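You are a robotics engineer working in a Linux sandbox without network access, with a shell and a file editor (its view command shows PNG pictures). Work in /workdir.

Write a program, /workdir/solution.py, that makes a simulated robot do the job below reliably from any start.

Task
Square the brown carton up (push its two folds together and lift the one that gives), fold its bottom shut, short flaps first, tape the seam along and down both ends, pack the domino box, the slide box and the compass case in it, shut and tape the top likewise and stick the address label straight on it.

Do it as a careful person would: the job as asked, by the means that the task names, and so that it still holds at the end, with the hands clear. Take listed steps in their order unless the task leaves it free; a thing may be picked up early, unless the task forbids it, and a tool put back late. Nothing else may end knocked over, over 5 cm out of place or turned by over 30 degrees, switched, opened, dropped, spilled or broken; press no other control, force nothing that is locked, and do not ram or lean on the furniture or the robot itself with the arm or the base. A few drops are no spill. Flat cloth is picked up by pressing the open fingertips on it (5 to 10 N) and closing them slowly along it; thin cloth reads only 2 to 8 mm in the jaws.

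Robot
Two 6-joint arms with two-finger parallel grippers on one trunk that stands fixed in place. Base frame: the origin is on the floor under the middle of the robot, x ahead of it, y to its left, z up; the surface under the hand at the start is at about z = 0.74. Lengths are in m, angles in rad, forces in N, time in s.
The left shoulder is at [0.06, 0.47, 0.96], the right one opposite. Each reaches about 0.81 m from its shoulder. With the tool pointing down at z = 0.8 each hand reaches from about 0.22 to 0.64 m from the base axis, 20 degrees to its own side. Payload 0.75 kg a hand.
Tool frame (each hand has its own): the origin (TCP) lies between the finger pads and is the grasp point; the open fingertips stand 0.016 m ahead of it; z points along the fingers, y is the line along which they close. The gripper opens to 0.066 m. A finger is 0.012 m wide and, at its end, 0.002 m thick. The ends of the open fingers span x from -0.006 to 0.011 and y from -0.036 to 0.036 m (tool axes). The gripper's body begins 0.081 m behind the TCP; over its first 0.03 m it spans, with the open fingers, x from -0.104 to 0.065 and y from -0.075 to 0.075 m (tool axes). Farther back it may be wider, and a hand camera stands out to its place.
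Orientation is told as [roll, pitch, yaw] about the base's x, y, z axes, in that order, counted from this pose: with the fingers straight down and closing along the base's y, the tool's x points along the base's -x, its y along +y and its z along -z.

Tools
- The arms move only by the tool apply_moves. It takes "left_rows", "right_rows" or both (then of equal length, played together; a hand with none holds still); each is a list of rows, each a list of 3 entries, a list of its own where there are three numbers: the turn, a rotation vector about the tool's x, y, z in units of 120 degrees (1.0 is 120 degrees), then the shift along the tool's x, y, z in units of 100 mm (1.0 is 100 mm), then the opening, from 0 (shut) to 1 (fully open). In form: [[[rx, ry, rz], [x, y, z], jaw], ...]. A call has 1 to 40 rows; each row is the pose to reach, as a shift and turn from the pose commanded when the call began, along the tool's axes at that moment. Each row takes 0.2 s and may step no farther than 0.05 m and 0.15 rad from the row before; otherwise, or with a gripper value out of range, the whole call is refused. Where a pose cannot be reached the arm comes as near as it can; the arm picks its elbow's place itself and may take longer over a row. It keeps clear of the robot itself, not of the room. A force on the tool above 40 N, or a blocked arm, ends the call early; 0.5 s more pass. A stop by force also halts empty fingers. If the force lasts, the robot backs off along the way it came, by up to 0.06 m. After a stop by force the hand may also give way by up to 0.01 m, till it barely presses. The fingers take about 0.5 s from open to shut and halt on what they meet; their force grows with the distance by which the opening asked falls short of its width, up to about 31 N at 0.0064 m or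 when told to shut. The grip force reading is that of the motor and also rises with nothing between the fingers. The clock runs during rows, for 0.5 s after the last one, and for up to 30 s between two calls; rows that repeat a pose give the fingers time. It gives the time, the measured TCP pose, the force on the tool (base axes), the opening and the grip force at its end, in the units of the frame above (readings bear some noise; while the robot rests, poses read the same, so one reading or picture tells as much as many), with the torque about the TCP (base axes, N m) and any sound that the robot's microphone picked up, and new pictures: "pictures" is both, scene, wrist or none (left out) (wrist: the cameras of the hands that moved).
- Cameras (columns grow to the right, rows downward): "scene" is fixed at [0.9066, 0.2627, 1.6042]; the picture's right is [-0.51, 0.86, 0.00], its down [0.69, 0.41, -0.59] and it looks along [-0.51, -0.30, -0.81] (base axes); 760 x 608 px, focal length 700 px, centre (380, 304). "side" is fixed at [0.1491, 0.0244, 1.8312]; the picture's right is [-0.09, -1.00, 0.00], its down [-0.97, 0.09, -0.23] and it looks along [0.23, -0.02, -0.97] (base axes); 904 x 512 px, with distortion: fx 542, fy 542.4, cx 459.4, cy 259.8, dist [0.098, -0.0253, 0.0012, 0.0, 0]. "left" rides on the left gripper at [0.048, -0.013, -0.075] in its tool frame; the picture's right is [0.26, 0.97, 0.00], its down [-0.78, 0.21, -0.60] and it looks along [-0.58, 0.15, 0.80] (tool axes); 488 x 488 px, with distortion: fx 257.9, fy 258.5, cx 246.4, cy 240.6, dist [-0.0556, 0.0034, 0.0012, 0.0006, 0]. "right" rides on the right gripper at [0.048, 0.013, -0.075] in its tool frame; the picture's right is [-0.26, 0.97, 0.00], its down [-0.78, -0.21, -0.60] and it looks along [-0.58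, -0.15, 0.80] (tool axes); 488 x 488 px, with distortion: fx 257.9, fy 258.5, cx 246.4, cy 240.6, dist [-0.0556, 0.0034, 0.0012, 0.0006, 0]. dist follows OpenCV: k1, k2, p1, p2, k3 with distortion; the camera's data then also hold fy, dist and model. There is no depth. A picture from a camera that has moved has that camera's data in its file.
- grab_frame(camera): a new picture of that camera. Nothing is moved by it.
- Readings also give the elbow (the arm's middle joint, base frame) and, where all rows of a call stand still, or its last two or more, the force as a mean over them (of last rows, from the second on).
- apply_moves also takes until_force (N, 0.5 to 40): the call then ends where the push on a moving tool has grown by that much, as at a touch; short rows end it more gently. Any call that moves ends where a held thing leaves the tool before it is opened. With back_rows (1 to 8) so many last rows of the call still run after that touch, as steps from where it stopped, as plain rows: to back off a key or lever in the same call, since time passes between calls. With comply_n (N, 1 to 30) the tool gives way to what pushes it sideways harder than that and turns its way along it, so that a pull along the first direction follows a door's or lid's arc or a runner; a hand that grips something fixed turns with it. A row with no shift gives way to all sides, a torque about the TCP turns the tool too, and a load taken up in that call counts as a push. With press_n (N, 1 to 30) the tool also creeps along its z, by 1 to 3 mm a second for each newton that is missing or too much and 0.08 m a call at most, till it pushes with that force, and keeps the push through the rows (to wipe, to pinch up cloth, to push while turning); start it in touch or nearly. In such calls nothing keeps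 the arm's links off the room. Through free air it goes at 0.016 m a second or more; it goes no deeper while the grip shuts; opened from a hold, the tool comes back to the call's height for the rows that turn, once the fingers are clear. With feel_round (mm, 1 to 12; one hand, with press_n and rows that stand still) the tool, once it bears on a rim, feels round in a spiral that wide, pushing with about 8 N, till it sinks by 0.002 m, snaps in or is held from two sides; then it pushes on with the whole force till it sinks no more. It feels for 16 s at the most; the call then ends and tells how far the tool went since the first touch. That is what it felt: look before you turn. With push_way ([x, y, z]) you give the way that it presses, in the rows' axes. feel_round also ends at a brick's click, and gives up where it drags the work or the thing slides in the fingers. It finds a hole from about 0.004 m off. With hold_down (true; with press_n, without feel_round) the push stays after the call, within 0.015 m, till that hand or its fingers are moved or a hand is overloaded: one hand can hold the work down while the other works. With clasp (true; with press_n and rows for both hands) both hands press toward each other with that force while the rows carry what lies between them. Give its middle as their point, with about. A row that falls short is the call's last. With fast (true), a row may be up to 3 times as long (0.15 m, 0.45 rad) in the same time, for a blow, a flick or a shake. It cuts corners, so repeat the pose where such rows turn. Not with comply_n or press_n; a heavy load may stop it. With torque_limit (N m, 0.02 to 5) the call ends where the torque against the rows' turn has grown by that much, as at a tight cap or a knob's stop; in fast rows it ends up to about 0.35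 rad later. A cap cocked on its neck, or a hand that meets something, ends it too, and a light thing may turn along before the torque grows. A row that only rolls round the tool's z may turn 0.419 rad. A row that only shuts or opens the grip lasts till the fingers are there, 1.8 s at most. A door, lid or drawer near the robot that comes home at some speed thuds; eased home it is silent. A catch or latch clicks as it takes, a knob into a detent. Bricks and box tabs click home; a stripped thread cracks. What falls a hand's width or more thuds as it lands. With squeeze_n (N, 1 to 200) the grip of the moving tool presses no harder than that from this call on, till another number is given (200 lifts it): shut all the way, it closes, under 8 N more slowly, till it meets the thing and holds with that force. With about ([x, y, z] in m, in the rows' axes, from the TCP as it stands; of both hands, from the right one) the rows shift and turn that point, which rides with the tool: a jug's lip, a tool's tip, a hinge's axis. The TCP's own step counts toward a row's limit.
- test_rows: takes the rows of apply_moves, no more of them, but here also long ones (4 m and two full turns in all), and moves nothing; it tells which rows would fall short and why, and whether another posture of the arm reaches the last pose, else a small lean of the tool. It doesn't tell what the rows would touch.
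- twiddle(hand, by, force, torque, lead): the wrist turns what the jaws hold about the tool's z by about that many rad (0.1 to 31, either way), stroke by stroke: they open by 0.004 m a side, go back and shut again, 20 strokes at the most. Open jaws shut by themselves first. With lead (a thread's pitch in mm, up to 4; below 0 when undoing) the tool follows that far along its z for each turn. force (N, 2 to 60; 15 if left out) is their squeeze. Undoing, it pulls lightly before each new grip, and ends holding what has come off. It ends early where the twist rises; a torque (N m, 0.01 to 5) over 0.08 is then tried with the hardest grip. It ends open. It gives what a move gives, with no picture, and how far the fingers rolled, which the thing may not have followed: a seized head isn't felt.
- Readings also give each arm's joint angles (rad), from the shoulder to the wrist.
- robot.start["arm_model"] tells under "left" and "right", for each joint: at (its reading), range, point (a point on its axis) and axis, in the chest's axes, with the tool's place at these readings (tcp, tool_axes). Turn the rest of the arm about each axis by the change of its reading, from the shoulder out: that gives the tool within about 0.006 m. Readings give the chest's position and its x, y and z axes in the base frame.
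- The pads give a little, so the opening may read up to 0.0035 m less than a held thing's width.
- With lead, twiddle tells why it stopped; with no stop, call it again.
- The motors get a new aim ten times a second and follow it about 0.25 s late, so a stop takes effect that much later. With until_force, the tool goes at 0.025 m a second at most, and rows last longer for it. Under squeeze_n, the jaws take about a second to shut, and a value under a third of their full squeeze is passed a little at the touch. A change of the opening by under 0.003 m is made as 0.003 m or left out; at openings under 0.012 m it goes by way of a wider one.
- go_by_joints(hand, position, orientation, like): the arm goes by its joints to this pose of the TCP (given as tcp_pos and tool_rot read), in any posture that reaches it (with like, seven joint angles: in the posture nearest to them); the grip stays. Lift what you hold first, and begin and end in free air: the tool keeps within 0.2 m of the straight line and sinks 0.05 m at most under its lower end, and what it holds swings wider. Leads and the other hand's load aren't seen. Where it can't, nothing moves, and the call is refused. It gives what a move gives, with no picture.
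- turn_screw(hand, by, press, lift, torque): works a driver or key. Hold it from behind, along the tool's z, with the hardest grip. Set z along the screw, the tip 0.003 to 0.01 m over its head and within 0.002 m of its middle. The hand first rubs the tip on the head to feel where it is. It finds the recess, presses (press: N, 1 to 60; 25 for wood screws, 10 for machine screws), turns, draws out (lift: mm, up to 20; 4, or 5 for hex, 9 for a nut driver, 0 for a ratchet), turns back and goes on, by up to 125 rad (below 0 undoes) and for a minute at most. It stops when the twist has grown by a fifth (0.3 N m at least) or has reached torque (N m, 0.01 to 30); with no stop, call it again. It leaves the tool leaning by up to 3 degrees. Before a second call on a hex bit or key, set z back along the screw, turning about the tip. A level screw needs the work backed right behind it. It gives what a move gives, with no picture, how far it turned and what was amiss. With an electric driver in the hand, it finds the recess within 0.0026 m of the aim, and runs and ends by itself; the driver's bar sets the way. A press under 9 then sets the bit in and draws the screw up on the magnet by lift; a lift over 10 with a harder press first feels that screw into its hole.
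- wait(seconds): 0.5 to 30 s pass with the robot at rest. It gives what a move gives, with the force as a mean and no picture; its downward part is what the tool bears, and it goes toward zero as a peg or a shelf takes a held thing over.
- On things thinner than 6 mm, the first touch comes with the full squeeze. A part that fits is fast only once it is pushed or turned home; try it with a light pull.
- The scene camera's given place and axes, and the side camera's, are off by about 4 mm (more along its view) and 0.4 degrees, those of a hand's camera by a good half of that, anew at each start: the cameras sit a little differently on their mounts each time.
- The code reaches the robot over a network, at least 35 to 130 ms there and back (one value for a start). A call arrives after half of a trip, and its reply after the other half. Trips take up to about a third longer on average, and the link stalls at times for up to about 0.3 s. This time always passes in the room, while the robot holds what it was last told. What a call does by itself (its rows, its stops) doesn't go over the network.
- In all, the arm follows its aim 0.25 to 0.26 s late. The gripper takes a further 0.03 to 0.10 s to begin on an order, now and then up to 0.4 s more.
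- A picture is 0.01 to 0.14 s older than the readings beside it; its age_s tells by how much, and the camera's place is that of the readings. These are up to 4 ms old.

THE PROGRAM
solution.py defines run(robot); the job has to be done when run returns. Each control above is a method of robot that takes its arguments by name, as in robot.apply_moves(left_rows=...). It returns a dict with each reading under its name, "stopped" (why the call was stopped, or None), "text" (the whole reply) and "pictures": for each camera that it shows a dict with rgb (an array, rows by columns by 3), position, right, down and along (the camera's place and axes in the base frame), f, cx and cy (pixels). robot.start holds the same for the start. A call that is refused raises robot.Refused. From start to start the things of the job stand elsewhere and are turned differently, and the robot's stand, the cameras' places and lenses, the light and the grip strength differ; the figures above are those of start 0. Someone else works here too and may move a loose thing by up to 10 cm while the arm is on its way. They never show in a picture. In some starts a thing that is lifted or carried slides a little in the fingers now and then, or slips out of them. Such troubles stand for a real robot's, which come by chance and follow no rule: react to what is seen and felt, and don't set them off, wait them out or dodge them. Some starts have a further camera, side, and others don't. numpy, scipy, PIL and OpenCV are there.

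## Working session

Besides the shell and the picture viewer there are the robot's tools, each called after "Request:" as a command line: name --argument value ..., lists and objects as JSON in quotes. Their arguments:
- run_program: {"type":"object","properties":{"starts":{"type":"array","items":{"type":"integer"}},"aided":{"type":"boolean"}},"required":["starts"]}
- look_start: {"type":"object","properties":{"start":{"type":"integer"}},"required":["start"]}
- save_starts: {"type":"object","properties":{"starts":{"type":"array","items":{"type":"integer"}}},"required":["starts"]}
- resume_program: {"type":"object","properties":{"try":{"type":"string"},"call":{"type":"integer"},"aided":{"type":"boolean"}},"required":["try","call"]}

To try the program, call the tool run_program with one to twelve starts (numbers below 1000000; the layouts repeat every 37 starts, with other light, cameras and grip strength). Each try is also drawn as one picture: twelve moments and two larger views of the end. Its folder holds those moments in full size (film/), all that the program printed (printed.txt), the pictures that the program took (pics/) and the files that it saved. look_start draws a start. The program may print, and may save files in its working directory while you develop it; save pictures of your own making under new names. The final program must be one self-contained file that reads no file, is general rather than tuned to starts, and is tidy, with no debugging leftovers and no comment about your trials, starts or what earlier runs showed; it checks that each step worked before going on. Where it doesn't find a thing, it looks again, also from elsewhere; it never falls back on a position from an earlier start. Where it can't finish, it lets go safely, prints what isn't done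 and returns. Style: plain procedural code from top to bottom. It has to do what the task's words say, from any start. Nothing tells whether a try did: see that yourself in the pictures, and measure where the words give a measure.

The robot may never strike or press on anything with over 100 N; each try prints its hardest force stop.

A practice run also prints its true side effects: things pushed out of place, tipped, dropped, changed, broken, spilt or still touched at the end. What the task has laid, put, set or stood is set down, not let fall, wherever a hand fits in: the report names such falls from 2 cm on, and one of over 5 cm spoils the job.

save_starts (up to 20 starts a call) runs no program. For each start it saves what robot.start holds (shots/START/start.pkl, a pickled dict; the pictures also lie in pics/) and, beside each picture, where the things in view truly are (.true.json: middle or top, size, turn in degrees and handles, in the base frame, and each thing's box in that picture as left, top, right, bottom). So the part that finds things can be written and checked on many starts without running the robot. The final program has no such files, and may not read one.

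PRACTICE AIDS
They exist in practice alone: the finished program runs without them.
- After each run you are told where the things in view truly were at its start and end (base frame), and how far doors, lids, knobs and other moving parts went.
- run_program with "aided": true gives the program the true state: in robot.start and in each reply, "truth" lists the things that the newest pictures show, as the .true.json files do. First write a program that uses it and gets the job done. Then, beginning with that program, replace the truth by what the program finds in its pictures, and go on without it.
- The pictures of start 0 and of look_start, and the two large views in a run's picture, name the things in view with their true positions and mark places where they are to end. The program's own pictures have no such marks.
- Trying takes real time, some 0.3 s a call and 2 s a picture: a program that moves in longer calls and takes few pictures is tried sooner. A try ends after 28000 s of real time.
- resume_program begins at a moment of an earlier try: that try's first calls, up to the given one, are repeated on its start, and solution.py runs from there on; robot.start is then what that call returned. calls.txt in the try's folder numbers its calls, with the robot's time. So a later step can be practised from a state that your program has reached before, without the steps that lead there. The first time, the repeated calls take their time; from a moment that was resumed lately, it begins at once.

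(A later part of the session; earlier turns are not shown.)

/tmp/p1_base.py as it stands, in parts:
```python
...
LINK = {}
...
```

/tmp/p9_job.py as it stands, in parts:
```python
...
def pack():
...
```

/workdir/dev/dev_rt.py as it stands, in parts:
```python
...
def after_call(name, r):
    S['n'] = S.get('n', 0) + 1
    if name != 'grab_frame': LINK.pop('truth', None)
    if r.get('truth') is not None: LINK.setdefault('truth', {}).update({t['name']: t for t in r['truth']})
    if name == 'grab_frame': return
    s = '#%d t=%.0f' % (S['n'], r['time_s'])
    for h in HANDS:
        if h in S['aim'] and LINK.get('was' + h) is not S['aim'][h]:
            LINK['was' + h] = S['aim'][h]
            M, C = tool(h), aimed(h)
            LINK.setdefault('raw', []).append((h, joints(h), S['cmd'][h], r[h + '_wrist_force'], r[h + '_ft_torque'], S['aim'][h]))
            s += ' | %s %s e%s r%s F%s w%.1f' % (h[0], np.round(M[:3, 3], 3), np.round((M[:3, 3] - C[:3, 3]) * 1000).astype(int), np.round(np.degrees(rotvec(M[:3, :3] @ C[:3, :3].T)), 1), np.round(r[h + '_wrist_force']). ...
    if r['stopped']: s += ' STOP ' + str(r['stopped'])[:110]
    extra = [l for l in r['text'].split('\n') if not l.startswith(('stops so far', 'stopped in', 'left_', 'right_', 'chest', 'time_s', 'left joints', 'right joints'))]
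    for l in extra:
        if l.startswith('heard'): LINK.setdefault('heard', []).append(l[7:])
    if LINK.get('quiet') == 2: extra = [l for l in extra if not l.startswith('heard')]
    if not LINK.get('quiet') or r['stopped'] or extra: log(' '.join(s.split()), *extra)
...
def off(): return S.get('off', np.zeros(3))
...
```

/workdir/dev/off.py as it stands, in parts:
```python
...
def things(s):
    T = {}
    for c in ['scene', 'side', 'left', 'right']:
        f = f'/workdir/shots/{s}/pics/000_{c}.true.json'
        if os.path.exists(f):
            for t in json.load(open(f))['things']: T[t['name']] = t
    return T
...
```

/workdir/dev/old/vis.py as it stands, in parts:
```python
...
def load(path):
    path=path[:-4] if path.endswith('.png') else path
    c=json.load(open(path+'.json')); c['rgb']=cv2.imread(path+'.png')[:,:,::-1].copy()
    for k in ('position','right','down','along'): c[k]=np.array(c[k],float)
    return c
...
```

```bash
cd /workdir/runs; grep -n "" 082_start30/log.txt | cut -c1-190 | grep -E "GUN|TROUBLE|seam|STEP|tape gun|LABEL|label " | sed -n 1,75p; grep -h -B1 "  seam" 08[2]_*/log.txt 079_*/log.txt | grep GUN | cut -c1-120
```

```text
9:STEP 0 finding the carton done t=98 real 149 
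14:  THING tape gun     [ 0.461 -0.247] 8  spread [0.3 0.3] 94/167 158/173 0/0 98/137
15:  THING label        [0.45  0.399] -105 err [ 1.1 -1.1] 0.8 spread [0.5 0.4] 42/43 0/0 56/63 0/0
16:STEP 1 finding the other things done t=98 real 13 
19:  THING tape gun     [ 0.462 -0.248] 9 err [ 3.2 -1.1] 0.7 spread [0.1 0.1] 20/35 163/171 223/279
20:  THING tape gun     [ 0.462 -0.248] 9 err [ 3.2 -1.1] 0.7 spread [0.1 0.1] 225/279
21:  THING tape gun     [ 0.508 -0.269] 9 err [ 3.2 -1.3] 0.4 spread [0.1 0.1] 21/37 156/168 208/276
22:STEP 2 making room done t=120 real 34 
49:STEP 3 squaring the carton done t=182 real 139 
57:STEP 4 standing it up done t=216 real 55 
62:  THING tape gun     [ 0.432 -0.253] 37  spread [8.9 8.1] 0/14 8/55
63:  THING label        [0.444 0.375] -84 err [ -4.9 -25.1] 22.0 spread [10. 10.] 0/0 0/3
100:STEP 5 folding its bottom done t=358 real 254 
105:  THING tape gun     [ 0.411 -0.205] 75  spread [3.6 6.6] 0/0 7/42
106:  THING label        [0.45  0.399] -105 err [ 1.3 -1.7] 0.9 spread [0.9 0.4] 13/13 31/32
112:STEP 6 turning it done t=392 real 49 
117:  THING tape gun     [ 0.507 -0.268] 10  spread [0.7 0.6] 0/0 108/109
118:  THING label        [0.45  0.399] -105 err [ 1.3 -1.7] 1.0 spread [1.3 0.5] 2/2 28/30
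119:  THING tape gun     [ 0.508 -0.269] 9 err [ 3.  -1.2] 0.4 spread [0.1 0.1] 19/37 107/98 216/273
120:  THING tape gun     [ 0.508 -0.269] 9 err [ 3.  -1.3] 0.4 spread [0.1 0.1] 221/273
121:  GUN [-64 -16 -11] [39.9  0.6 -0.4] at [-114 -427  -76] true [-116 -427  -65] lean 44 F [ 0  0 -6] w21.8 2/2 38/75 90/135 
122:  seam 0.435270217124388
123:TROUBLE 0 the tape gun does not hang as it should @ tape_seam:2114 take_gun:1975 #265
127:     T address label [0.451, 0.402, 0.815] yaw -106.0 tilt 0 [0.814, 0.816]
128:     T blue tape gun [0.595, -0.253, 0.936] yaw 9.0 tilt 38 [0.817, 1.054]
130:  THING tape gun     [ 0.506 -0.266] 14 err [ 2.8 -0.5] 0.2 spread [0.1 0.1] 28/43 107/105 227/290
137:  THING tape gun     [ 0.505 -0.266] 13  spread [0.4 0.3] 85/160 106/115 0/0 96/155
141:  THING label        [0.449 0.398] -105 err [ 0.1 -2.5] 0.9 spread [1. 1.] 43/43 0/0
142:  THING tape gun     [ 0.504 -0.264] 14  spread [0.5 0.4] 94/159 104/113
143:  THING tape gun     [ 0.506 -0.267] 14 err [ 2.8 -1.3] 0.1 spread [0.1 0.2] 22/40 105/106 184/270
144:  THING tape gun     [ 0.505 -0.267] 14 err [ 2.7 -1.5] 0.0 spread [0.1 0.2] 190/270
145:  GUN [-64 -17 -13] [47.6  0.4  0.1] at [-145 -425  -91] true [-146 -422  -86] lean 39 F [ 1  0 -6] w21.8 6/6 67/98 119/152 
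146:  seam 0.39440197598509563
150:  GUN [-65 -18 -14] [47.2  1.1  0.4] at [  -1 -154   31] true [   0 -146   35] lean 13 F [ 1  0 -2] w21.8 0/7 39/78 73/135 
168:  GUN [-69 -18 -11] [47.1  1.7  0.5] at [  0 126   6] true [  1 134   4] lean 66 F [-5 -4 -5] w21.8 101/133 84/122 75/145 
183:  GUN [-69 -17 -10] [41.3 -6.5 -0.2] at [-10  57  83] true [-13  64  84] lean 43 F [ 6  3 -2] w23.1 93/149 74/122 35/131 
184:  THING tape gun     [ 0.51 -0.28] 4 err [ 3.1 -1.6] 0.9 spread [0.1 0.1] 20/33 110/127 206/265
187:STEP 7 taping its bottom done t=579 real 337 
192:  THING label        [0.45  0.399] -105 err [ 1.3 -1.8] 0.9 spread [0.7 0.4] 16/16 37/40
193:  THING tape gun     [ 0.509 -0.278] 4 err [2.3 0. ] 0.7 spread [0.7 0.6] 13/24 119/123
201:STEP 8 turning it over done t=630 real 73 
206:  THING label        [0.448 0.4  ] -105 err [-0.3 -1. ] 0.8 spread [0.6 0.3] 42/43 74/78
207:  THING tape gun     [ 0.509 -0.278] 4  spread [0.6 0.4] 79/139 96/108
221:  THING label        [0.448 0.398] -105 err [-0.9 -2.8] 0.9 spread [1.3 2. ] 18/18 0/0
222:  THING tape gun     [ 0.508 -0.278] 4  spread [0.5 0.4] 91/157 95/108
235:  THING label        [0.448 0.398] -105 err [-0.9 -2.7] 0.9 spread [1.2 2. ] 19/19 0/0
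236:  THING tape gun     [ 0.509 -0.278] 4  spread [0.5 0.4] 89/157 101/107
248:STEP 9 packing done t=742 real 159 
250:  THING label        [0.449 0.398] -105 err [ 0.1 -2.5] 0.9 spread [1.1 1. ] 43/43 0/0
251:  THING tape gun     [ 0.509 -0.278] 4  spread [0.5 0.4] 88/157 97/107
290:STEP 10 folding its top done t=882 real 269 
292:  THING label        [0.45  0.399] -105 err [ 1.2 -1.7] 0.9 spread [1.2 0.5] 4/4 30/31
293:  THING tape gun     [ 0.509 -0.278] 4 err [2.  0.7] 1.4 spread [0.5 0.4] 65/122 148/162
298:STEP 11 turning it again done t=915 real 56 
300:  THING label        [0.45  0.399] -105 err [ 1.3 -1.7] 1.0 spread [1.2 0.5] 14/15 19/19
301:  THING tape gun     [ 0.509 -0.278] 4 err [2.2 0.3] 0.9 spread [0.5 0.4] 34/48 158/164
302:  THING tape gun     [ 0.51 -0.28] 4 err [ 3.1 -1.7] 0.9 spread [0.1 0.1] 17/33 142/154 217/272
303:  THING tape gun     [ 0.51 -0.28] 4 err [ 3.1 -1.7] 0.8 spread [0.1 0.1] 214/272
304:  GUN [-64 -17 -11] [38.6 -0.1 -0.7] at [-135 -444    4] true [-137 -440    9] lean 47 F [ 0  0 -6] w21.8 1/1 87/108 105/135 
305:  seam 0.3954789245193768
306:TROUBLE 0 the tape gun does not hang as it should @ tape_seam:2114 take_gun:1975 #634
310:     T address label [0.451, 0.402, 0.815] yaw -106.0 tilt 0 [0.814, 0.816]
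311:     T blue tape gun [0.6, -0.271, 0.938] yaw 3.0 tilt 38 [0.819, 1.056]
313:  THING tape gun     [ 0.514 -0.293] -6 err [ 3.8 -2.1] 0.8 spread [0.1 0.1] 10/20 136/150 221/282
320:  THING tape gun     [ 0.513 -0.292] -6  spread [0.4 0.3] 76/156 162/173 0/0 94/155
321:  THING label        [0.449 0.398] -105 err [ 0.1 -2.5] 0.9 spread [1.1 1. ] 43/43 0/0
322:  THING tape gun     [ 0.513 -0.291] -6  spread [0.5 0.3] 84/155 155/173
323:  THING tape gun     [ 0.513 -0.293] -6 err [ 3.6 -2.1] 0.9 spread [0.1 0.1] 10/20 133/147 220/290
324:  THING tape gun     [ 0.513 -0.293] -6 err [ 3.5 -2.2] 0.9 spread [0.1 0.1] 223/290
325:  GUN [-64 -17 -11] [39.2 -0.2 -1. ] at [-182 -457    3] true [-186 -453    9] lean 49 F [ 1  0 -6] w21.8 0/0 71/90 101/135 
326:  seam 0.4199107337985118
327:TROUBLE 1 the tape gun does not hang as it should @ tape_seam:2114 take_gun:1975 #675
331:     T address label [0.451, 0.402, 0.815] yaw -106.0 tilt 0 [0.814, 0.816]
332:     T blue tape gun [0.602, -0.3, 0.939] yaw -7.0 tilt 39 [0.82, 1.058]
334:  THING tape gun     [ 0.514 -0.305] -16 err [ 3.  -2.3] 0.1 spread [0.1 0.1] 6/25 120/132 217/289
  GUN [-63 -17 -12] [47.7  0.  -0.2] at [ -91 -398  -95] true [ -96 -396  -93] lean 36 F [ 0  0 -5] w21.6 35/38 65/103 1
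  GUN [-64 -17 -12] [48.   0.1 -0.3] at [ -66 -390  -18] true [ -69 -388  -17] lean 34 F [-1  1 -6] w21.6 42/46 68/102 1
  GUN [-63 -18 -10] [46.8 -0.3 -0.5] at [ -87 -401  -83] true [ -87 -399  -83] lean 38 F [-3  2 -5] w21.7 44/66 38/49 13
  GUN [-63 -17 -13] [46.8  0.7  0.4] at [ -63 -389  -16] true [ -65 -391  -14] lean 35 F [ 0 -1 -6] w21.6 58/69 22/42 10
  GUN [-62 -19 -17] [45.7  0.9  0.8] at [-174 -341  -81] true [-176 -344  -79] lean 39 F [ 1 -1 -7] w21.5 89/101 24/59 7
  GUN [-64 -19 -14] [46.2  0.4  0.3] at [-213 -357   -9] true [-215 -358   -8] lean 41 F [ 1  0 -6] w21.5 61/77 38/66 10
  GUN [-64 -16 -11] [39.9  0.6 -0.4] at [-114 -427  -76] true [-116 -427  -65] lean 44 F [ 0  0 -6] w21.8 2/2 38/75 90/1
  GUN [-64 -17 -13] [47.6  0.4  0.1] at [-145 -425  -91] true [-146 -422  -86] lean 39 F [ 1  0 -6] w21.8 6/6 67/98 119/
  GUN [-64 -17 -11] [38.6 -0.1 -0.7] at [-135 -444    4] true [-137 -440    9] lean 47 F [ 0  0 -6] w21.8 1/1 87/108 105
  GUN [-64 -17 -11] [39.2 -0.2 -1. ] at [-182 -457    3] true [-186 -453    9] lean 49 F [ 1  0 -6] w21.8 0/0 71/90 101/
  GUN [-63 -17  -9] [35.7  0.1 -0.4] at [-227 -468   14] true [-229 -464   19] lean 54 F [ 1 -1 -7] w21.8 0/0 60/90 98/1
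  GUN [-66 -16 -13] [44.4  1.6 -0.8] at [-268 -451  -10] true [-276 -456   17] lean 46 F [ 0 -1 -6] w21.8 0/0 28/89 75/1
  GUN [-65 -16 -10] [48.6 -0.2 -0.8] at [-180 -369  -93] true [-180 -368  -91] lean 36 F [ 1 -1 -6] w21.7 62/81 72/146 1
  GUN [-67 -15 -12] [50.1  0.4 -0.1] at [-213 -384  -24] true [-213 -384  -18] lean 37 F [ 1 -1 -7] w21.7 51/66 62/141 1
  GUN [-63 -18 -15] [48.   0.2 -0. ] at [ -93 -404  -91] true [ -98 -402  -90] lean 36 F [-1  0 -6] w21.6 34/36 73/105 1
  GUN [-62 -17 -14] [48.   0.4  0.1] at [ -82 -395  -88] true [ -86 -392  -87] lean 36 F [-2  3 -5] w21.6 39/43 72/103 1
  GUN [-64 -17 -14] [47.9 -0.  -0.5] at [ -84 -395  -94] true [ -89 -392  -92] lean 35 F [-1  1 -6] w21.6 39/42 71/103 1
  GUN [-64 -17 -13] [47.7  0.1 -0.3] at [ -86 -397  -89] true [ -89 -394  -88] lean 36 F [-1  1 -5] w21.6 38/42 67/102 1
  GUN [-61 -18 -14] [46.6  0.1 -0.1] at [ -91 -397  -83] true [ -96 -393  -85] lean 37 F [-1  1 -5] w22.0 38/42 72/103 1
  GUN [-63 -19 -12] [46.5  0.1  0. ] at [-123 -360  -85] true [-127 -355  -88] lean 38 F [ 0 -1 -6] w21.7 54/74 41/83 10
  GUN [-65 -18 -10] [49.3  0.1 -0.3] at [-150 -370  -23] true [-155 -364  -25] lean 37 F [ 1 -1 -7] w21.7 41/60 42/88 93
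  GUN [-64 -19 -13] [47.1  0.8  0.4] at [-269 -369  -89] true [-277 -364  -89] lean 40 F [ 0 -1 -6] w21.7 67/81 171/200 
  GUN [-62 -20 -11] [48.7  0.  -0.3] at [-259 -368  -15] true [-269 -364  -14] lean 38 F [ 0 -1 -6] w21.7 62/76 160/196 
  GUN [-65 -18  -9] [50.4 -0.5 -0.9] at [-182 -363 -102] true [-182 -363  -99] lean 35 F [ 1  0 -8] w21.7 66/85 18/27 11
  GUN [-66 -18 -10] [51.3 -0.4 -0.9] at [-218 -373  -28] true [-217 -372  -24] lean 36 F [ 1 -1 -6] w21.7 57/67 22/34 13
  GUN [-63 -18 -10] [45.9 -0.9 -0.8] at [ -82 -401  -87] true [ -83 -399  -88] lean 38 F [-2  1 -6] w21.6 37/67 35/47 12
  GUN [-62 -18 -15] [45.5  1.3  1.2] at [-171 -343  -82] true [-173 -344  -82] lean 39 F [ 0  0 -6] w21.5 85/99 34/60 97
  GUN [-63 -16 -15] [45.3  1.6  1.6] at [-121 -383  -81] true [-127 -384  -82] lean 38 F [ 1 -1 -6] w21.6 69/86 19/39 99
  GUN [-65 -16 -10] [48.3 -0.2 -0.7] at [-176 -371  -96] true [-177 -370  -92] lean 37 F [ 1 -1 -6] w21.7 61/80 76/143 1
  GUN [-64 -16 -10] [49.1  0.4 -0.2] at [-221 -382  -96] true [-222 -382  -91] lean 38 F [ 0  1 -6] w21.7 52/67 63/140 1
  GUN [-64 -16 -12] [48.8  0.3 -0.3] at [-224 -383  -97] true [-224 -383  -92] lean 39 F [ 1 -1 -6] w21.7 52/67 61/136 1
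  GUN [-66 -16 -13] [49.   0.2 -0.5] at [-224 -384  -99] true [-224 -384  -94] lean 38 F [ 1 -1 -7] w21.7 52/67 70/140 1
  GUN [-66 -16 -12] [47.  -0.2 -0.3] at [-226 -389  -88] true [-226 -388  -85] lean 41 F [ 1 -1 -6] w21.7 52/69 52/135 1
  GUN [-65 -16 -10] [48.8  0.3 -0.3] at [-225 -384  -95] true [-226 -384  -90] lean 39 F [ 1 -1 -6] w21.7 52/66 62/137 1
```

```bash
cd /workdir/runs; grep -n "" 082_start30/log.txt | cut -c1-200 | sed -n '/STEP 12/,$p' | grep -v "  T \| flap \|FIT" | head -30; grep -n "" 082_start1/log.txt | cut -c1-250 | grep -B8 -A6 "STOP"; grep -n "" 082_start22/log.txt | cut -c1-160 | sed -n '/STEP 8/,/STEP 9/p' | grep -v "FIT\|  C \|label\|gun"
```

```text
415:STEP 12 taping its top done t=1215 real 520 
416:== MARK 13 856
417:  THING label        [0.45  0.399] -105 err [ 1.2 -1.7] 1.0 spread [1.1 0.5] 4/5 31/32
418:  THING tape gun     [ 0.506 -0.326] -35 err [ 3.2 -0.5] 0.5 spread [0.6 0.5] 48/131 150/166
419:  THING label        [0.448 0.4  ] -105 err [-1.1 -0.4] 0.9 spread [0.4 0.2] 39/43 29/30 98/105
420:  THING label        [0.447 0.4  ] -105 err [-2.2 -0.2] 0.8 spread [0.8 0.2] 101/105
421:#869 t=1240 | l [0.331 0.434 0.846] e[14 -4 -6] r[-0.1 -0.2 0. ] F[ 1 0 -4] w0.0 left hand out of reach, approached as far as the arm can: row 22 (row 22: the arm would meet the robot's body; shor
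422:TROUBLE 0 an arm does not reach @ stick_label:2232 take_label:2207 #870
425:     C [0.392, 0.059, 0.79] yaw -24.0 tilt 90 corner 89 ? bottom ?,?,?,? top 90,?,?,90
438:  THING tape gun     [ 0.506 -0.327] -36 err [ 2.9 -1.2] 0.3 spread [0.4 0.4] 46/130 146/168 0/0 78/155
439:  THING label        [0.522 0.373] 69 err [183.8 -81.2] -114.0 spread [10. 10.] 0/16 0/0
440:  THING tape gun     [ 0.506 -0.326] -35 err [ 3.1 -0.5] 0.5 spread [0.6 0.5] 51/131 151/169
441:#896 t=1283 | l [0.341 0.408 0.861] e[-15 -18 39] r[-6.9 -4.9 -7. ] F[2 0 2] w20.1 left hand out of reach, approached as far as the arm can: row 30 (row 30: the arm would meet the robot's body; sh
442:TROUBLE 1 an arm does not reach @ stick_label:2232 take_label:2201 approach:1120 travel:910 #897
445:     C [0.392, 0.059, 0.79] yaw -24.0 tilt 90 corner 89 ? bottom ?,?,?,? top 90,?,?,90
446:#904 t=1290 | l [0.326 0.415 0.88 ] e[ 17 -8 -27] r[-0. -0.3 0.1] F[ 0 1 -4] w40.3 left hand out of reach, approached as far as the arm can: row 3 (row 3: the arm would meet the robot's body; shor
447:TROUBLE 2 an arm does not reach @ let_go:2298 back_off:2286 #905
450:     C [0.392, 0.059, 0.79] yaw -24.0 tilt 90 corner 89 ? bottom ?,?,?,? top 90,?,?,90
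463:  THING tape gun     [ 0.506 -0.327] -36 err [ 3.1 -1.2] 0.3 spread [0.4 0.4] 50/131 146/168 0/0 77/153
464:  THING label        [0.522 0.373] 69 err [185.8 -83.2] -114.0 spread [10. 10.] 0/16 0/0
465:  THING tape gun     [ 0.506 -0.326] -35 err [ 3.1 -0.5] 0.6 spread [0.6 0.5] 50/133 151/169
466:#931 t=1332 | l [0.343 0.41 0.86 ] e[-13 -17 37] r[-6.9 -5.1 -7.1] F[2 1 0] w19.5 left hand out of reach, approached as far as the arm can: row 30 (row 30: the arm would meet the robot's body; sho
467:TROUBLE 3 an arm does not reach @ stick_label:2232 take_label:2201 approach:1120 travel:910 #932
470:     C [0.392, 0.059, 0.79] yaw -24.0 tilt 90 corner 89 ? bottom ?,?,?,? top 90,?,?,90
483:  THING tape gun     [ 0.506 -0.327] -36 err [ 3.  -1.3] 0.2 spread [0.4 0.4] 46/130 145/168 0/0 78/155
484:  THING label        [0.522 0.373] 69 err [186.8 -84.2] -115.0 spread [10. 10.] 0/16 0/0
485:  THING tape gun     [ 0.506 -0.326] -35 err [ 3.1 -0.5] 0.5 spread [0.6 0.5] 48/132 152/169
486:#958 t=1375 | l [0.343 0.408 0.858] e[-13 -19 36] r[-6.7 -5. -6.9] F[2 0 2] w19.5 left hand out of reach, approached as far as the arm can: row 30 (row 30: the arm would meet the robot's body; sho
487:TROUBLE 4 an arm does not reach @ stick_label:2232 take_label:2201 approach:1120 travel:910 #959
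490:     C [0.392, 0.059, 0.79] yaw -24.0 tilt 90 corner 89 ? bottom ?,?,?,? top 90,?,?,90
219:  enter left in_carton 0.46 14
220:  IN domino box 0.16
221:  THING slide box    [0.379 0.387] 83 err [ 0.6 -0.1] -0.3 spread [0.7 0.6] 35/45 30/68
222:  THING label        [0.572 0.459] -90 err [ 0.4 -0.6] -0.1 spread [0.7 0.6] 32/33 49/56
223:  THING compass case [ 0.508 -0.339] 157 err [1.9 3.1] 1.3 spread [0.8 0.7] 32/50 0/2
224:  THING tape gun     [ 0.503 -0.23 ] 24  spread [0.8 0.6] 48/151 11/27
225:  THING slide box    [0.379 0.387] 84 err [ 0.4 -0.7] 1.2 spread [0.1 0.3] 20/31 30/55 66/101
226:  THING slide box    [0.379 0.387] 84 err [ 0.4 -0.8] 1.3 spread [0.1 0.3] 66/101
227:#535 t=711 | l [0.397 0.406 0.79 ] e[35 -7 33] r[-1.2 -7. 1.6] F[0 1 4] w65.9 STOP stopped in row 1 (left hand): the force on the tool passed its limit at 48 N (the readings are from after the
228:TROUBLE 0 stopped in row 1 (left hand): the force on the tool passed its limit at 48 N (the readings @ pack:2169 pack_box:2148 take_box:1374 settle:934 #536
229:     T domino box [0.367, -0.051, 0.765] yaw 178.0 tilt 0 [0.747, 0.783]
230:     T slide box [0.416, 0.453, 0.768] yaw -96.0 tilt 26 [0.74, 0.797]
231:     T compass case [0.51, -0.344, 0.755] yaw -24.0 tilt 0 [0.74, 0.77]
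232:     T address label [0.575, 0.458, 0.815] yaw -90.0 tilt 0 [0.814, 0.816]
233:     C [0.439, -0.014, 0.79] yaw -92.0 tilt 90 corner 87 ? bottom 90,?,90,90 top 0,1,-0,0
179:STEP 8 turning it over done t=619 real 75 
180:== MARK 9 411
181:  THING domino box   [0.3   0.349] 69 err [-0.4 -3.2] -0.7 spread [0.9 1.2] 35/35 5/13
182:  THING slide box    [0.422 0.346] 35 err [-0.1 -1.1] -0.1 spread [1.4 1. ] 45/47 3/5
184:  THING compass case [ 0.365 -0.377] 56 err [ 3.7 -3.7] -0.1 spread [0.6 0.7] 4/5 35/69
186:  THING domino box   [0.321 0.395] 69 err [21.3 42.8] -0.6 spread [1.5 0.7] 0/0 12/37 6/46
187:  THING domino box   [0.3   0.351] 70 err [ 0.1 -1.3] -0.0 spread [0.4 0.4] 45/53 8/38 44/139
188:  THING domino box   [0.3   0.353] 71 err [0.3 0.7] 1.2 spread [0.3 0.7] 26/91
189:  enter left pack_box 0.12 0
192:     T domino box [0.36, -0.047, 0.782] yaw -2.0 tilt 8 [0.761, 0.804]
194:     T domino box [0.36, -0.046, 0.765] yaw -2.0 tilt 8 [0.744, 0.787]
196:  enter left in_carton 0.46 14
197:  IN domino box 0.2
198:  THING slide box    [0.422 0.346] 35 err [-0.  -1.1] -0.3 spread [1.7 1.2] 43/47 6/10
200:  THING compass case [ 0.364 -0.377] 56 err [ 3.4 -3.8] 0.5 spread [0.5 0.7] 17/34 40/69
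202:  THING slide box    [0.422 0.345] 35 err [ 0.1 -2.2] -0.1 spread [0.2 0.1] 0/0 6/7 65/95
203:  THING slide box    [0.422 0.345] 35 err [ 0.  -2.2] -0.1 spread [0.2 0.1] 65/95
204:  enter left pack_box 0.17 0
207:     T slide box [0.377, 0.019, 0.781] yaw 177.0 tilt 8 [0.759, 0.803]
209:     T slide box [0.376, 0.02, 0.765] yaw 177.0 tilt 7 [0.744, 0.786]
211:  enter left in_carton 0.46 14
212:  IN slide box 0.11
214:  THING compass case [ 0.363 -0.376] 58 err [ 2.4 -3.2] 2.5 spread [0.6 0.6] 16/34 45/69
216:  THING compass case [ 0.357 -0.375] 55 err [-3.8 -1.6] -0.7 spread [0.2 0.2] 17/28 1/22 59/93
217:  THING compass case [ 0.357 -0.375] 55 err [-3.8 -1.6] -0.7 spread [0.2 0.2] 59/93
218:  enter right pack_box 0.42 0
221:     T compass case [0.384, -0.015, 0.806] yaw -1.0 tilt 0 [0.791, 0.821]
223:     T compass case [0.384, -0.015, 0.797] yaw -1.0 tilt 1 [0.782, 0.812]
225:  enter right in_carton 0.46 2
226:  IN compass case 0.13
227:STEP 9 packing done t=752 real 182 crack
```

```bash
cd /workdir/runs; cat 082_start22/printed.txt | tail -5; cat /workdir/dev/build.py; cd 082_start1/pics; ls | grep png | awk -F_ '$1>=555 && $1<=600' | tr '\n' ' '; sed -n '528,540p' ../calls.txt; python3 - <<'E'
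import json,glob
for f in sorted(glob.glob('5[5-9]*_left.json')+glob.glob('5[5-9]*_side.json')):
    d=json.load(open(f)); print(f,{k:v for k,v in d.items() if k in('time_s','position','age_s')})
E
```

```text
"""build.py LAST [RUN FIRST] [x=EXP.py] [noside]: solution.py from the parts; runs steps FIRST..LAST"""
import sys, glob, base64, pickle, zlib
d='/workdir/dev/'; a=sys.argv[1:]
exp=[x[2:] for x in a if x.startswith('x=')]; without=('side',) if 'noside' in a else (); a=[x for x in a if not x.startswith('x=') and x!='noside']
src=''.join(open(f).read() for f in sorted(glob.glob(d+'p[0-9]*.py')))+open(d+'dev_rt.py').read()+''.join(open(d+x).read() for x in exp)
blob=None; first=0
if len(a)>1:
    run=(glob.glob('/workdir/runs/%s_*'%a[1]) or glob.glob('/workdir/runs/%s'%a[1].replace(':','_start')))[0]; first=int(a[2]) if a[2].isdigit() else 0
    raw=open(run+'/mark_%s.pkl'%a[2],'rb').read(); blob=base64.b64encode(zlib.compress(raw)).decode()
    print('resume',run.split('/')[-1],'call',pickle.loads(raw)['n'])
src+='\n\ndef run(robot):\n    dev_run(robot, %d, %s, %r, %r)\n'%(first,a[0],blob,without)
compile(src,'s','exec'); open('/workdir/solution.py','w').write(src)
555_left.png 556_side.png 557_scene.png 560_side.png 561_scene.png 562_left.png 569_side.png 570_scene.png 581_side.png 582_scene.png 583_left.png 584_right.png 587_side.png 588_scene.png 589_left.png 590_right.png 593_side.png 594_scene.png 595_left.png 596_right.png 597_side.png 598_scene.png 528 705.6 s grab_frame
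529 705.7 s grab_frame
530 705.8 s grab_frame
531 707.1 s apply_moves
532 707.9 s apply_moves
533 709.1 s apply_moves
534 709.8 s apply_moves
535 710.7 s apply_moves
536 711.4 s go_by_joints
537 711.5 s grab_frame
538 711.5 s grab_frame
539 712.3 s go_by_joints
540 713.1 s go_by_joints
550_side.json {'position': [0.1539, -0.1314, 1.7571], 'age_s': 0.045}
553_side.json {'position': [0.1539, -0.1314, 1.7571], 'age_s': 0.021}
555_left.json {'position': [0.3608, 0.0523, 1.1182], 'age_s': 0.036}
556_side.json {'position': [0.1539, -0.1314, 1.7571], 'age_s': 0.031}
560_side.json {'position': [0.1539, -0.1314, 1.7571], 'age_s': 0.019}
562_left.json {'position': [0.387, 0.3284, 0.8792], 'age_s': 0.034}
569_side.json {'position': [0.1539, -0.1314, 1.7571], 'age_s': 0.05}
581_side.json {'position': [0.1539, -0.1314, 1.7571], 'age_s': 0.024}
583_left.json {'position': [0.3045, 0.2097, 1.0625], 'age_s': 0.038}
587_side.json {'position': [0.1539, -0.1314, 1.7571], 'age_s': 0.05}
589_left.json {'position': [0.2816, 0.4164, 1.2124], 'age_s': 0.021}
593_side.json {'position': [0.1539, -0.1314, 1.7571], 'age_s': 0.019}
595_left.json {'position': [0.2815, 0.4164, 1.2127], 'age_s': 0.044}
597_side.json {'position': [0.1539, -0.1314, 1.7571], 'age_s': 0.025}
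```

```bash
cd /workdir/runs/082_start1/pics; python3 - <<'E'
import cv2, numpy as np
ims=[]
import json
def pr(n,p):
    d=json.load(open(n+'.json')); q=np.array(p)-d['position']; z=q@d['along']; return int(d['cx']+d['f']*(q@d['right'])/z),int(d['cy']+d['f']*(q@d['down'])/z)
for n in ('560_side','561_scene','562_left','569_side','570_scene','581_side'):
    im=cv2.imread(n+'.png')
    if 'left' not in n:
        x,y=pr(n,[0.40,0.42,0.77]); im=im[max(0,y-70):y+70,max(0,x-70):x+70]
    ims.append(cv2.resize(np.clip(im*1.3,0,255).astype(np.uint8),(420,420),interpolation=cv2.INTER_CUBIC))
cv2.imwrite('/workdir/tmp/a.png',np.vstack([np.hstack(ims[:3]),np.hstack(ims[3:])]))
E
grep -n "" ../log.txt | cut -c1-160 | sed -n '234,250p' | grep -v FIT
```

```text
241:   flap 10 4:-2 4:-1 4:-2 0:-11
242:   flap 8 -3:65 -3:65 0:56 -4:52
243:   flap 9 1:117 1:117 0:110 4:108
244:   flap 11 1:91 1:91 0:90 -4:79
246:  THING compass case [ 0.508 -0.341] 155 err [1.9 1.4] -0.6 spread [0.6 0.6] 29/50 19/39 0/0 41/54
247:  THING tape gun     [ 0.502 -0.231] 21  spread [0.4 0.3] 53/156 53/62 0/0 136/166
248:  THING slide box    [0.407 0.454] 82 err [-0.  -0.4] -0.9 spread [0.7 0.7] 40/54 19/69
249:  THING label        [0.57  0.459] -90 err [-1.1 -0.7] 0.2 spread [0.8 0.6] 46/46 49/56
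250:  THING compass case [ 0.508 -0.339] 157 err [1.5 3.3] 1.4 spread [0.7 0.6] 34/50 26/39
```

View /workdir/tmp/a.png

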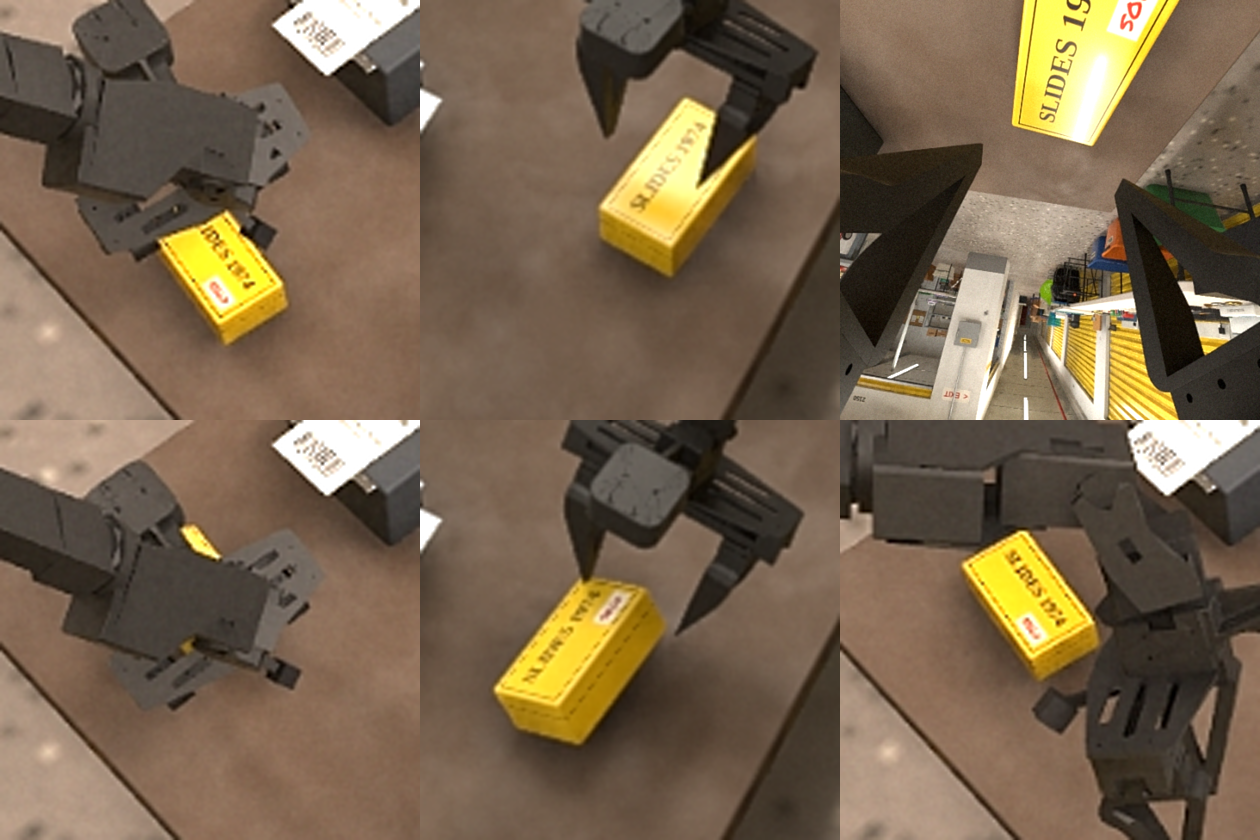

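```bash
cd /workdir/dev; cp p*.py /tmp/; mkdir -p /tmp/new; cp p*.py /tmp/new/; cp old/v14/p*.py .; sed -i "s/if LINK.get('quiet') == 2: extra = \[l for l in extra if not l.startswith('heard')\]/if LINK.get('quiet') == 2: extra = [l for l in extra if not l.startswith('heard') or 'crack' in l or 'thud' in l]/; s/F%s w%.1f' % (h\[0\]/F%s w%.1f g%.0f' % (h[0]/; s/r\[h + '_width'\] \* 1000)$/r[h + '_width'] * 1000, r[h + '_gripper_force'])/" dev_rt.py; cat > xq.py <<'E'
def experiment(robot):
    LINK['quiet'] = 0
    pack()
E
python3 build.py 9 082:22 9 x=xq.py; cp /tmp/new/p*.py .
```

```text
resume 082_start22 call 411
```

Request:
resume_program --try "082_start22" --call 411 --aided true

```text
start 22: the program ran to its end; ended at 750 s after 97 calls; force stops 0; side effects: lot compass broken; picture: runs/083_start22/film.png
truly, at the start (base frame, m): brown carton middle [0.45, 0.167, 0.742], turned -90.0 degrees; domino box middle [0.3, 0.352, 0.758], turned -110.0 degrees; brown carton inside top [0.408, 0.167, 0.818], turned -90.0 degrees; slide box middle [0.422, 0.347, 0.758], turned -145.0 degrees; compass case middle [0.365, -0.365, 0.755], turned 26.0 degrees; address label middle [0.526, 0.408, 0.815], turned -90.0 degrees; brown carton left bottom flap middle [0.368, 0.203, 0.748], turned to 0.0 degrees (shut 90.0, open 0.0); brown carton back bottom flap middle [0.364, 0.018, 0.751], turned to 0.0 degrees (shut 90.0, open 0.0); brown carton right bottom flap middle [0.368, -0.018, 0.744], turned to -0.0 degrees (shut 90.0, open 0.0); brown carton front bottom flap middle [0.364, 0.167, 0.742], turned to 0.0 degrees (shut 90.0, open 0.0); brown carton left wall middle [0.45, 0.203, 0.748], turned to 2.0 degrees (shut 90.0, open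 0.0); label feeder middle [0.561, 0.407, 0.777], turned -90.0 degrees; brown carton back wall middle [0.45, 0.018, 0.751], turned to 178.0 degrees (shut 90.0, open 0.0); brown carton right wall middle [0.45, -0.018, 0.744], turned to 2.0 degrees (shut 90.0, open 0.0); brown carton left top flap middle [0.532, 0.203, 0.748], turned to 0.0 degrees (shut 90.0, open 0.0); blue tape gun middle [0.454, -0.204, 0.769], turned 10.0 degrees
truly, at the end (base frame, m): brown carton middle [0.436, -0.013, 0.79], turned -93.0 degrees; domino box middle [0.358, -0.045, 0.765], turned -3.0 degrees; slide box middle [0.379, 0.019, 0.765], turned 178.0 degrees; compass case middle [0.385, -0.013, 0.797], turned -4.0 degrees; address label middle [0.526, 0.408, 0.815], turned -90.0 degrees; brown carton right top flap middle [0.353, -0.124, 0.872], turned to -0.0 degrees (shut 90.0, open 0.0); brown carton left top flap middle [0.364, 0.1, 0.872], turned to 0.0 degrees (shut 90.0, open 0.0); label feeder middle [0.561, 0.407, 0.777], turned -90.0 degrees
truly, parts that move: brown carton left bottom flap turns from 90 (shut) to 0 (open) degrees: 0 at the start, 0 to 105.4 on the way, 89.8 at the end; brown carton back bottom flap turns from 90 (shut) to 0 (open) degrees: 0 at the start, -1.9 to 90.3 on the way, 90.1 at the end; brown carton right bottom flap turns from 90 (shut) to 0 (open) degrees: -0 at the start, -0 to 116.3 on the way, 89.8 at the end; brown carton front bottom flap turns from 90 (shut) to 0 (open) degrees: 0 at the start, -2.4 to 90.3 on the way, 90.1 at the end; brown carton left wall turns from 90 (shut) to 0 (open) degrees: 2 at the start, 2 to 135 on the way, 88.3 at the end; brown carton back wall turns from 90 (shut) to 0 (open) degrees: 178 at the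 start, 45 to 178 on the way, 91.7 at the end; brown carton right wall turns from 90 (shut) to 0 (open) degrees: 2 at the start, 2 to 135 on the way, 88.3 at the end; brown carton left top flap turns from 90 (shut) to 0 (open) degrees: 0 at the start, 0 to 0 on the way, 0 at the end
```

```bash
cd /workdir/runs/083_start22; grep -n "" log.txt | cut -c1-190 | grep -v "FIT\|  C \|label\|gun" | tail -32; cd /workdir/dev; diff -q p2_see.py /tmp/new/p2_see.py; grep -n "rgb + 60" p*.py
```

```text
68:#475 t=701 | l [0.397 0.016 0.985] e[ 0 0 -2] r[0.3 0.1 0.1] F[ 0 -1 -2] w66.0 g0
69:     T slide box [0.379, 0.019, 0.765] yaw 178.0 tilt 7 [0.744, 0.786]
71:  enter left in_carton 0.46 14
72:#477 t=706 | l [0.358 0.056 1.031] e[ 0 0 -1] r[ 0.3 -0.3 -0.4] F[ 3 -4 1] w66.0 g0
73:  IN slide box 0.11
75:  THING compass case [ 0.364 -0.377] 57 err [ 3.2 -3.7] 0.8 spread [0.6 0.7] 17/34 39/69
77:#481 t=711 | l [0.35 0.427 1.153] e[ 0 -1 2] r[-0.1 -0.4 -0. ] F[2 0 0] w66.0 g0
78:#482 t=715 | r [ 0.371 -0.361 0.829] e[-1 1 -2] r[0. 0.3 0.5] F[1 0 2] w65.7 g0
79:  THING compass case [ 0.357 -0.375] 55 err [-4.  -1.8] -0.7 spread [0.2 0.2] 18/28 0/22 57/91
80:  THING compass case [ 0.357 -0.375] 55 err [-4.  -1.8] -0.7 spread [0.2 0.2] 57/91
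81:#486 t=717 | r [ 0.367 -0.361 0.792] e[ 0 0 -1] r[ 0.1 0.4 -0. ] F[1 0 2] w65.7 g0
82:#487 t=718 | r [ 0.365 -0.36 0.769] e[-2 0 -2] r[ 0. 0.4 -0. ] F[0 0 2] w65.7 g0
83:#488 t=719 | r [ 0.369 -0.36 0.774] e[0 1 0] r[-0.1 0.2 -0.3] F[ 0 -1 -1] w65.7 g0
84:#489 t=720 | r [ 0.365 -0.361 0.77 ] e[-1 0 -1] r[-0. -0. 0.] F[1 0 0] w65.7 g0
85:#490 t=722 | r [ 0.365 -0.361 0.769] e[-2 0 -2] r[-0.1 0. 0.4] F[0 0 4] w49.7 g32 heard: crack
86:#491 t=724 | r [ 0.366 -0.361 0.831] e[-1 0 0] r[-0. 0. 0.] F[ 1 0 -3] w49.6 g31
87:  enter right pack_box 0.42 0
88:#492 t=729 | r [ 0.394 -0.012 0.979] e[-2 2 -2] r[0.1 0.3 0.1] F[-2 -5 -2] w49.6 g31
91:#496 t=731 | r [ 0.4 -0.016 0.979] e[-1 0 -4] r[-0.1 0.2 -0.1] F[-2 -6 -3] w49.6 g31
92:#497 t=732 | r [ 0.398 -0.015 0.982] e[-1 -1 -3] r[-0.1 0.2 -0.1] F[-3 -5 -2] w49.6 g32
93:#498 t=734 | r [ 0.398 -0.015 0.898] e[ 0 0 -1] r[ 0.1 0.1 -0. ] F[0 1 0] w49.6 g32
94:#499 t=736 | r [ 0.398 -0.015 0.849] e[0 0 0] r[-0. -0. -0.2] F[0 1 1] w49.6 g32
95:#500 t=737 | r [ 0.398 -0.014 0.818] e[ 0 1 -1] r[-0.1 0.4 -0.3] F[0 1 1] w49.6 g31
96:     T compass case [0.385, -0.013, 0.804] yaw -4.0 tilt 0 [0.789, 0.819]
98:#502 t=739 | r [ 0.398 -0.014 0.817] e[ 0 1 -3] r[-0. 0.3 -0.2] F[0 2 2] w65.6 g0
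99:#503 t=742 | r [ 0.399 -0.014 0.977] e[ 1 0 -4] r[-0.1 0.3 0. ] F[ 0 0 -3] w65.6 g0
100:     T compass case [0.385, -0.013, 0.797] yaw -4.0 tilt 0 [0.782, 0.813]
102:  enter right in_carton 0.46 2
103:#505 t=745 | r [ 0.364 -0.043 1.027] e[ 1 0 -1] r[-0.4 -0. 0.2] F[4 5 2] w65.6 g0
104:  IN compass case 0.14
105:#507 t=746 | l [0.348 0.428 1.152] e[-2 0 1] r[-0. -0.2 0. ] F[ 1 -1 0] w66.0 g0
106:#508 t=750 | r [ 0.346 -0.426 1.151] e[0 0 3] r[ 0.1 -0.4 -0. ] F[3 1 1] w65.6 g0
p2_see.py:98:    r, g, b = np.moveaxis(np.log(rgb + 60), -1, 0)
p2t_things.py:23:    r, g, b = np.moveaxis(np.log(rgb + 60), -1, 0)
```

```bash
cd /workdir/dev; python3 - <<'E'
exec(open('/workdir/dev/off.py').read())
for s in (22,3,7,40006):
    T=things(s); print(s,{n:t.get('size') for n,t in T.items() if 'box' in n or 'case' in n})
E
grep -n "SITE\|STAND" p*.py | cut -c1-170; sed -n 60,124p p2t_things.py; sed -n 1,60p sim.py
```

```text
22 {'domino box': [0.125, 0.052, 0.036], 'slide box': [0.1, 0.055, 0.036], 'compass case': [0.07, 0.056, 0.03]}
3 {'domino box': [0.125, 0.052, 0.036], 'slide box': [0.1, 0.055, 0.036], 'compass case': [0.07, 0.056, 0.03]}
7 {'domino box': [0.125, 0.052, 0.036], 'slide box': [0.1, 0.055, 0.036], 'compass case': [0.07, 0.056, 0.03]}
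40006 {'domino box': [0.125, 0.052, 0.036], 'slide box': [0.1, 0.055, 0.036], 'compass case': [0.07, 0.056, 0.03]}
p6_room.py:5:SITE, STAND = np.array([0.378, -0.015]), np.array([0.378, -0.025])
p6_room.py:48:        S['things']['site'] = ([planar(*SITE, TURNED)], [np.array([0.12, 0.085, 0.2])])
p6_room.py:51:        S['things']['site'] = ([planar(*SITE, ALONG)], [np.array([0.125, 0.09, 0.18])])
p6_room.py:75:    return np.vstack([[*SITE, TABLE + 0.025, 0.156], balls_over(planar(*STAND, ALONG), [0.13, 0.078], 0.012)])
p7_fold.py:45:    goal = min((on_table(planar(*STAND, yaw), 0, square) for yaw in (ALONG, -ALONG)), key=lambda T: gap(T, hanging)[1])
p7_fold.py:234:    goal = planar(*SITE, min((ALONG, -ALONG), key=lambda yaw: abs(wrap(yaw - yaw_of(square)))), square[2, 3])
p7_fold.py:318:        elif gap(deck(), planar(*SITE, 0, deck()[2, 3]))[0] > 0.025 or abs(yaw_of(deck())) > 0.17:
p7_fold.py:319:            turn_carton(SITE, ALONG)
p8_tape.py:52:    goal = planar(*SITE, slant, TABLE + 0.078 + CARD)
p8_tape.py:56:        middle = planar(*(start[:2, 3] + SITE) / 2, 0, 0.98)
p8_tape.py:298:    turn_carton(SITE, TURNED)
p9_job.py:48:            if gap(deck(), planar(*SITE, 0, deck()[2, 3]))[0] > 0.025 or abs(yaw_of(deck())) > 0.17:
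p9_job.py:49:                turn_carton(SITE, ALONG)
p9_job.py:149:        shift = next((d for d in np.arange(0, 0.1, 0.01) if cdist([SITE + [0, d]], zone[:, :2]).min() > 0.165), 0.1)
p9_job.py:151:            turn_carton(SITE + [0, shift], TURNED)
p9_job.py:202:            find_thing(name, look(*fixed_cameras(), *HANDS), [(middle, 0.1), (middle, 0.25), (SITE, 0.3)])
    start, slope = hull.equations[:, :3] @ eye + hull.equations[:, 3], (points - eye) @ hull.equations[:, :3].T
    share = -start / np.where(np.abs(slope) < 1e-12, 1e-12, slope)
    return np.where(slope < 0, share, 0).max(1) < np.where(slope >= 0, share, 0.985).min(1).clip(max=0.985)


def silhouette(parts):
    """The outline function of a body that is made of convex solids. Those without a colour come last and only hide the others."""
    hulls, tests = [ConvexHull(corners) for corners, _ in parts], [test for _, test in parts if test]

    def outline(poses, v, window):
        eye, found = apply(inv(poses[0]), v['T'][:3, 3]), []
        for k, hull in enumerate(hulls[:len(tests)]):
            facing = hull.equations[:, :3] @ eye + hull.equations[:, 3] > 0
            for face, side in zip(*np.nonzero(facing[:, None] & ~facing[hull.neighbors])):
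                a, b = hull.points[np.delete(hull.simplices[face], side)]
                count = int(np.linalg.norm(b - a) / max(0.002, 3 * np.linalg.norm(a - eye) / v['f'][0]) + 0.6)
                out = unit(np.cross(b - a, a - eye))
                out *= np.sign(out @ (a - hull.points.mean(0)))
                found += [np.r_[k, a + (i + 0.5) / count * (b - a), out, unit(b - a)] for i in range(count)]
        kind, local, outward, along = np.split(np.reshape(found, (-1, 10)), [1, 4, 7], 1)
        points = apply(poses[0], local)
        keep = inside(v, project(v, points), 2) & ((points - v['T'][:3, 3]) @ v['T'][:3, 2] > 0.01) & ~behind_arms(v, points)
        for k, hull in enumerate(hulls):
            keep &= (kind[:, 0] == k) | ~enters(eye, local, hull)
        if 'carton' in S['things']:
            keep &= hits(v['T'][:3, 3], points, *S['things']['carton']).min(1) > 1

        def colour(rgb):
            return np.choose(kind[keep].astype(int), [test(rgb) for test in tests])

        return np.zeros(keep.sum(), int), local[keep], outward[keep], along[keep], colour

    return outline


def note_thing(name, T):
    S['place'][name] = T
    S['things'][name] = ([T @ P for P, _ in KINDS[name][2]], [half for _, half in KINDS[name][2]])


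def fit_thing(name, views, centre, reach):
    """Look for a thing within reach of a place on the table; gives its pose, or None."""
    height, parts, _ = KINDS[name]
    layers = [(v, colour_votes(v, colour), [corners + height * Z for corners, own in parts if own is colour])
              for v in views for colour in dict.fromkeys(colour for _, colour in parts)]
    yaws = np.radians(np.arange(0, 180 if name in BOXES else 360, 12))
    x, y, yaw, _ = search(layers, centre, reach, yaws, 0.006)
    x, y, yaw, _ = search(layers, np.array([x, y]), 0.015, yaw + np.radians(np.arange(-12, 13, 3)), 0.003)
    return sharpen(name, views, planar(x, y, yaw, TABLE + height))


def sharpen(name, views, T, rise=0.0):
    """Fit a thing to its edges, at a height that may be off by about `rise`; gives its pose, or None if they aren't there."""
    parts = KINDS[name][1]
    place, spread, counts = refine(views, lambda x: planar(*x)[None], silhouette(parts[:1] if name == 'label' else parts),
                                   [*T[:2, 3], yaw_of(T), T[2, 3]], [0.003 if rise else 0.01] * 2 + [0.15, rise], [10, 5, 4, 3])
    report_thing(name, views, place, spread, counts)  # DEV
    if spread[:2].max() < 0.002 and is_seen(counts):
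        return planar(*place)


def is_seen(counts):
    """Whether some camera has found enough of the edges that it should see."""
    found, shown = counts.T
    return np.any((found > 20) & (found > 0.45 * shown))
"""dry run: a kinematic stand-in for the robot"""
exec(open('/workdir/dev/off.py').read())
class Fake:
    def __init__(s, start):
        s.start=start; s.t=0; s.q={h:np.delete(start[h+'_joint angles'],2) for h in HANDS}; s.cmd={h:read_pose(h,start) for h in HANDS}; s.jaw={h:1 for h in HANDS}
    def reply(s):
        r={'time_s':s.t,'stopped':None,'text':'','pictures':s.start['pictures']}
        for h in HANDS:
            q=s.q[h]+sag(h,s.q[h]); T=fk(h,q,NOMINAL)
            r.update({h+'_joint angles':np.insert(q,2,0),h+'_tcp_pos':T[:3,3],h+'_tool_rot':Rotation.from_matrix(T[:3,:3]@DOWN).as_euler('xyz'),h+'_width':0.066*s.jaw[h],h+'_wrist_force':np.zeros(3),h+'_mean force':np.zeros(3),h+'_gripper_force':0,h+'_ft_torque':np.zeros(3)})
        return r
    def go_by_joints(s,hand,position,orientation,like):
        T=pose(position,Rotation.from_euler('xyz',orientation).as_matrix()@DOWN); s.cmd[hand]=T; s.q[hand]=nearest(hand,T,np.delete(like,2),NOMINAL); s.t+=0.7; return s.reply()
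    def apply_moves(s,**k):
        for h in HANDS:
            if h+'_rows' in k:
                B=P=s.cmd[h]
                for r,p,j in k[h+'_rows']:
                    T=B@pose(np.array(p)/10,turn(np.array(r)*np.radians(120))); d,a=gap(P,T); P=T
                    assert d<=0.05 and a<=0.15,(d,a)
                    q=nearest(h,T,s.q[h],NOMINAL)
                    if q is None: print('unreachable row',h)
                    else: s.q[h]=q
                    s.jaw[h]=j
                s.cmd[h]=P; n=len(k[h+'_rows'])
        s.t+=0.2*n+0.5; return s.reply()
    def wait(s,seconds): s.t+=seconds; return s.reply()
    def grab_frame(s,camera): return {'pictures':s.start['pictures']}
def fake(st): return Fake(pickle.load(open(f'/workdir/shots/{st}/start.pkl','rb')))
def fake_at(run,name):
    S.update(pickle.load(open(glob.glob(f'/workdir/runs/{run}*/mark_{name}.pkl')[0],'rb')))
    st=pickle.load(open('/workdir/shots/0/start.pkl','rb')); st.update(S['last']); r=Fake(st); r.cmd=dict(S['cmd']); r.jaw=dict(S['jaw']); LINK.update(robot=r,last=st); return r
```

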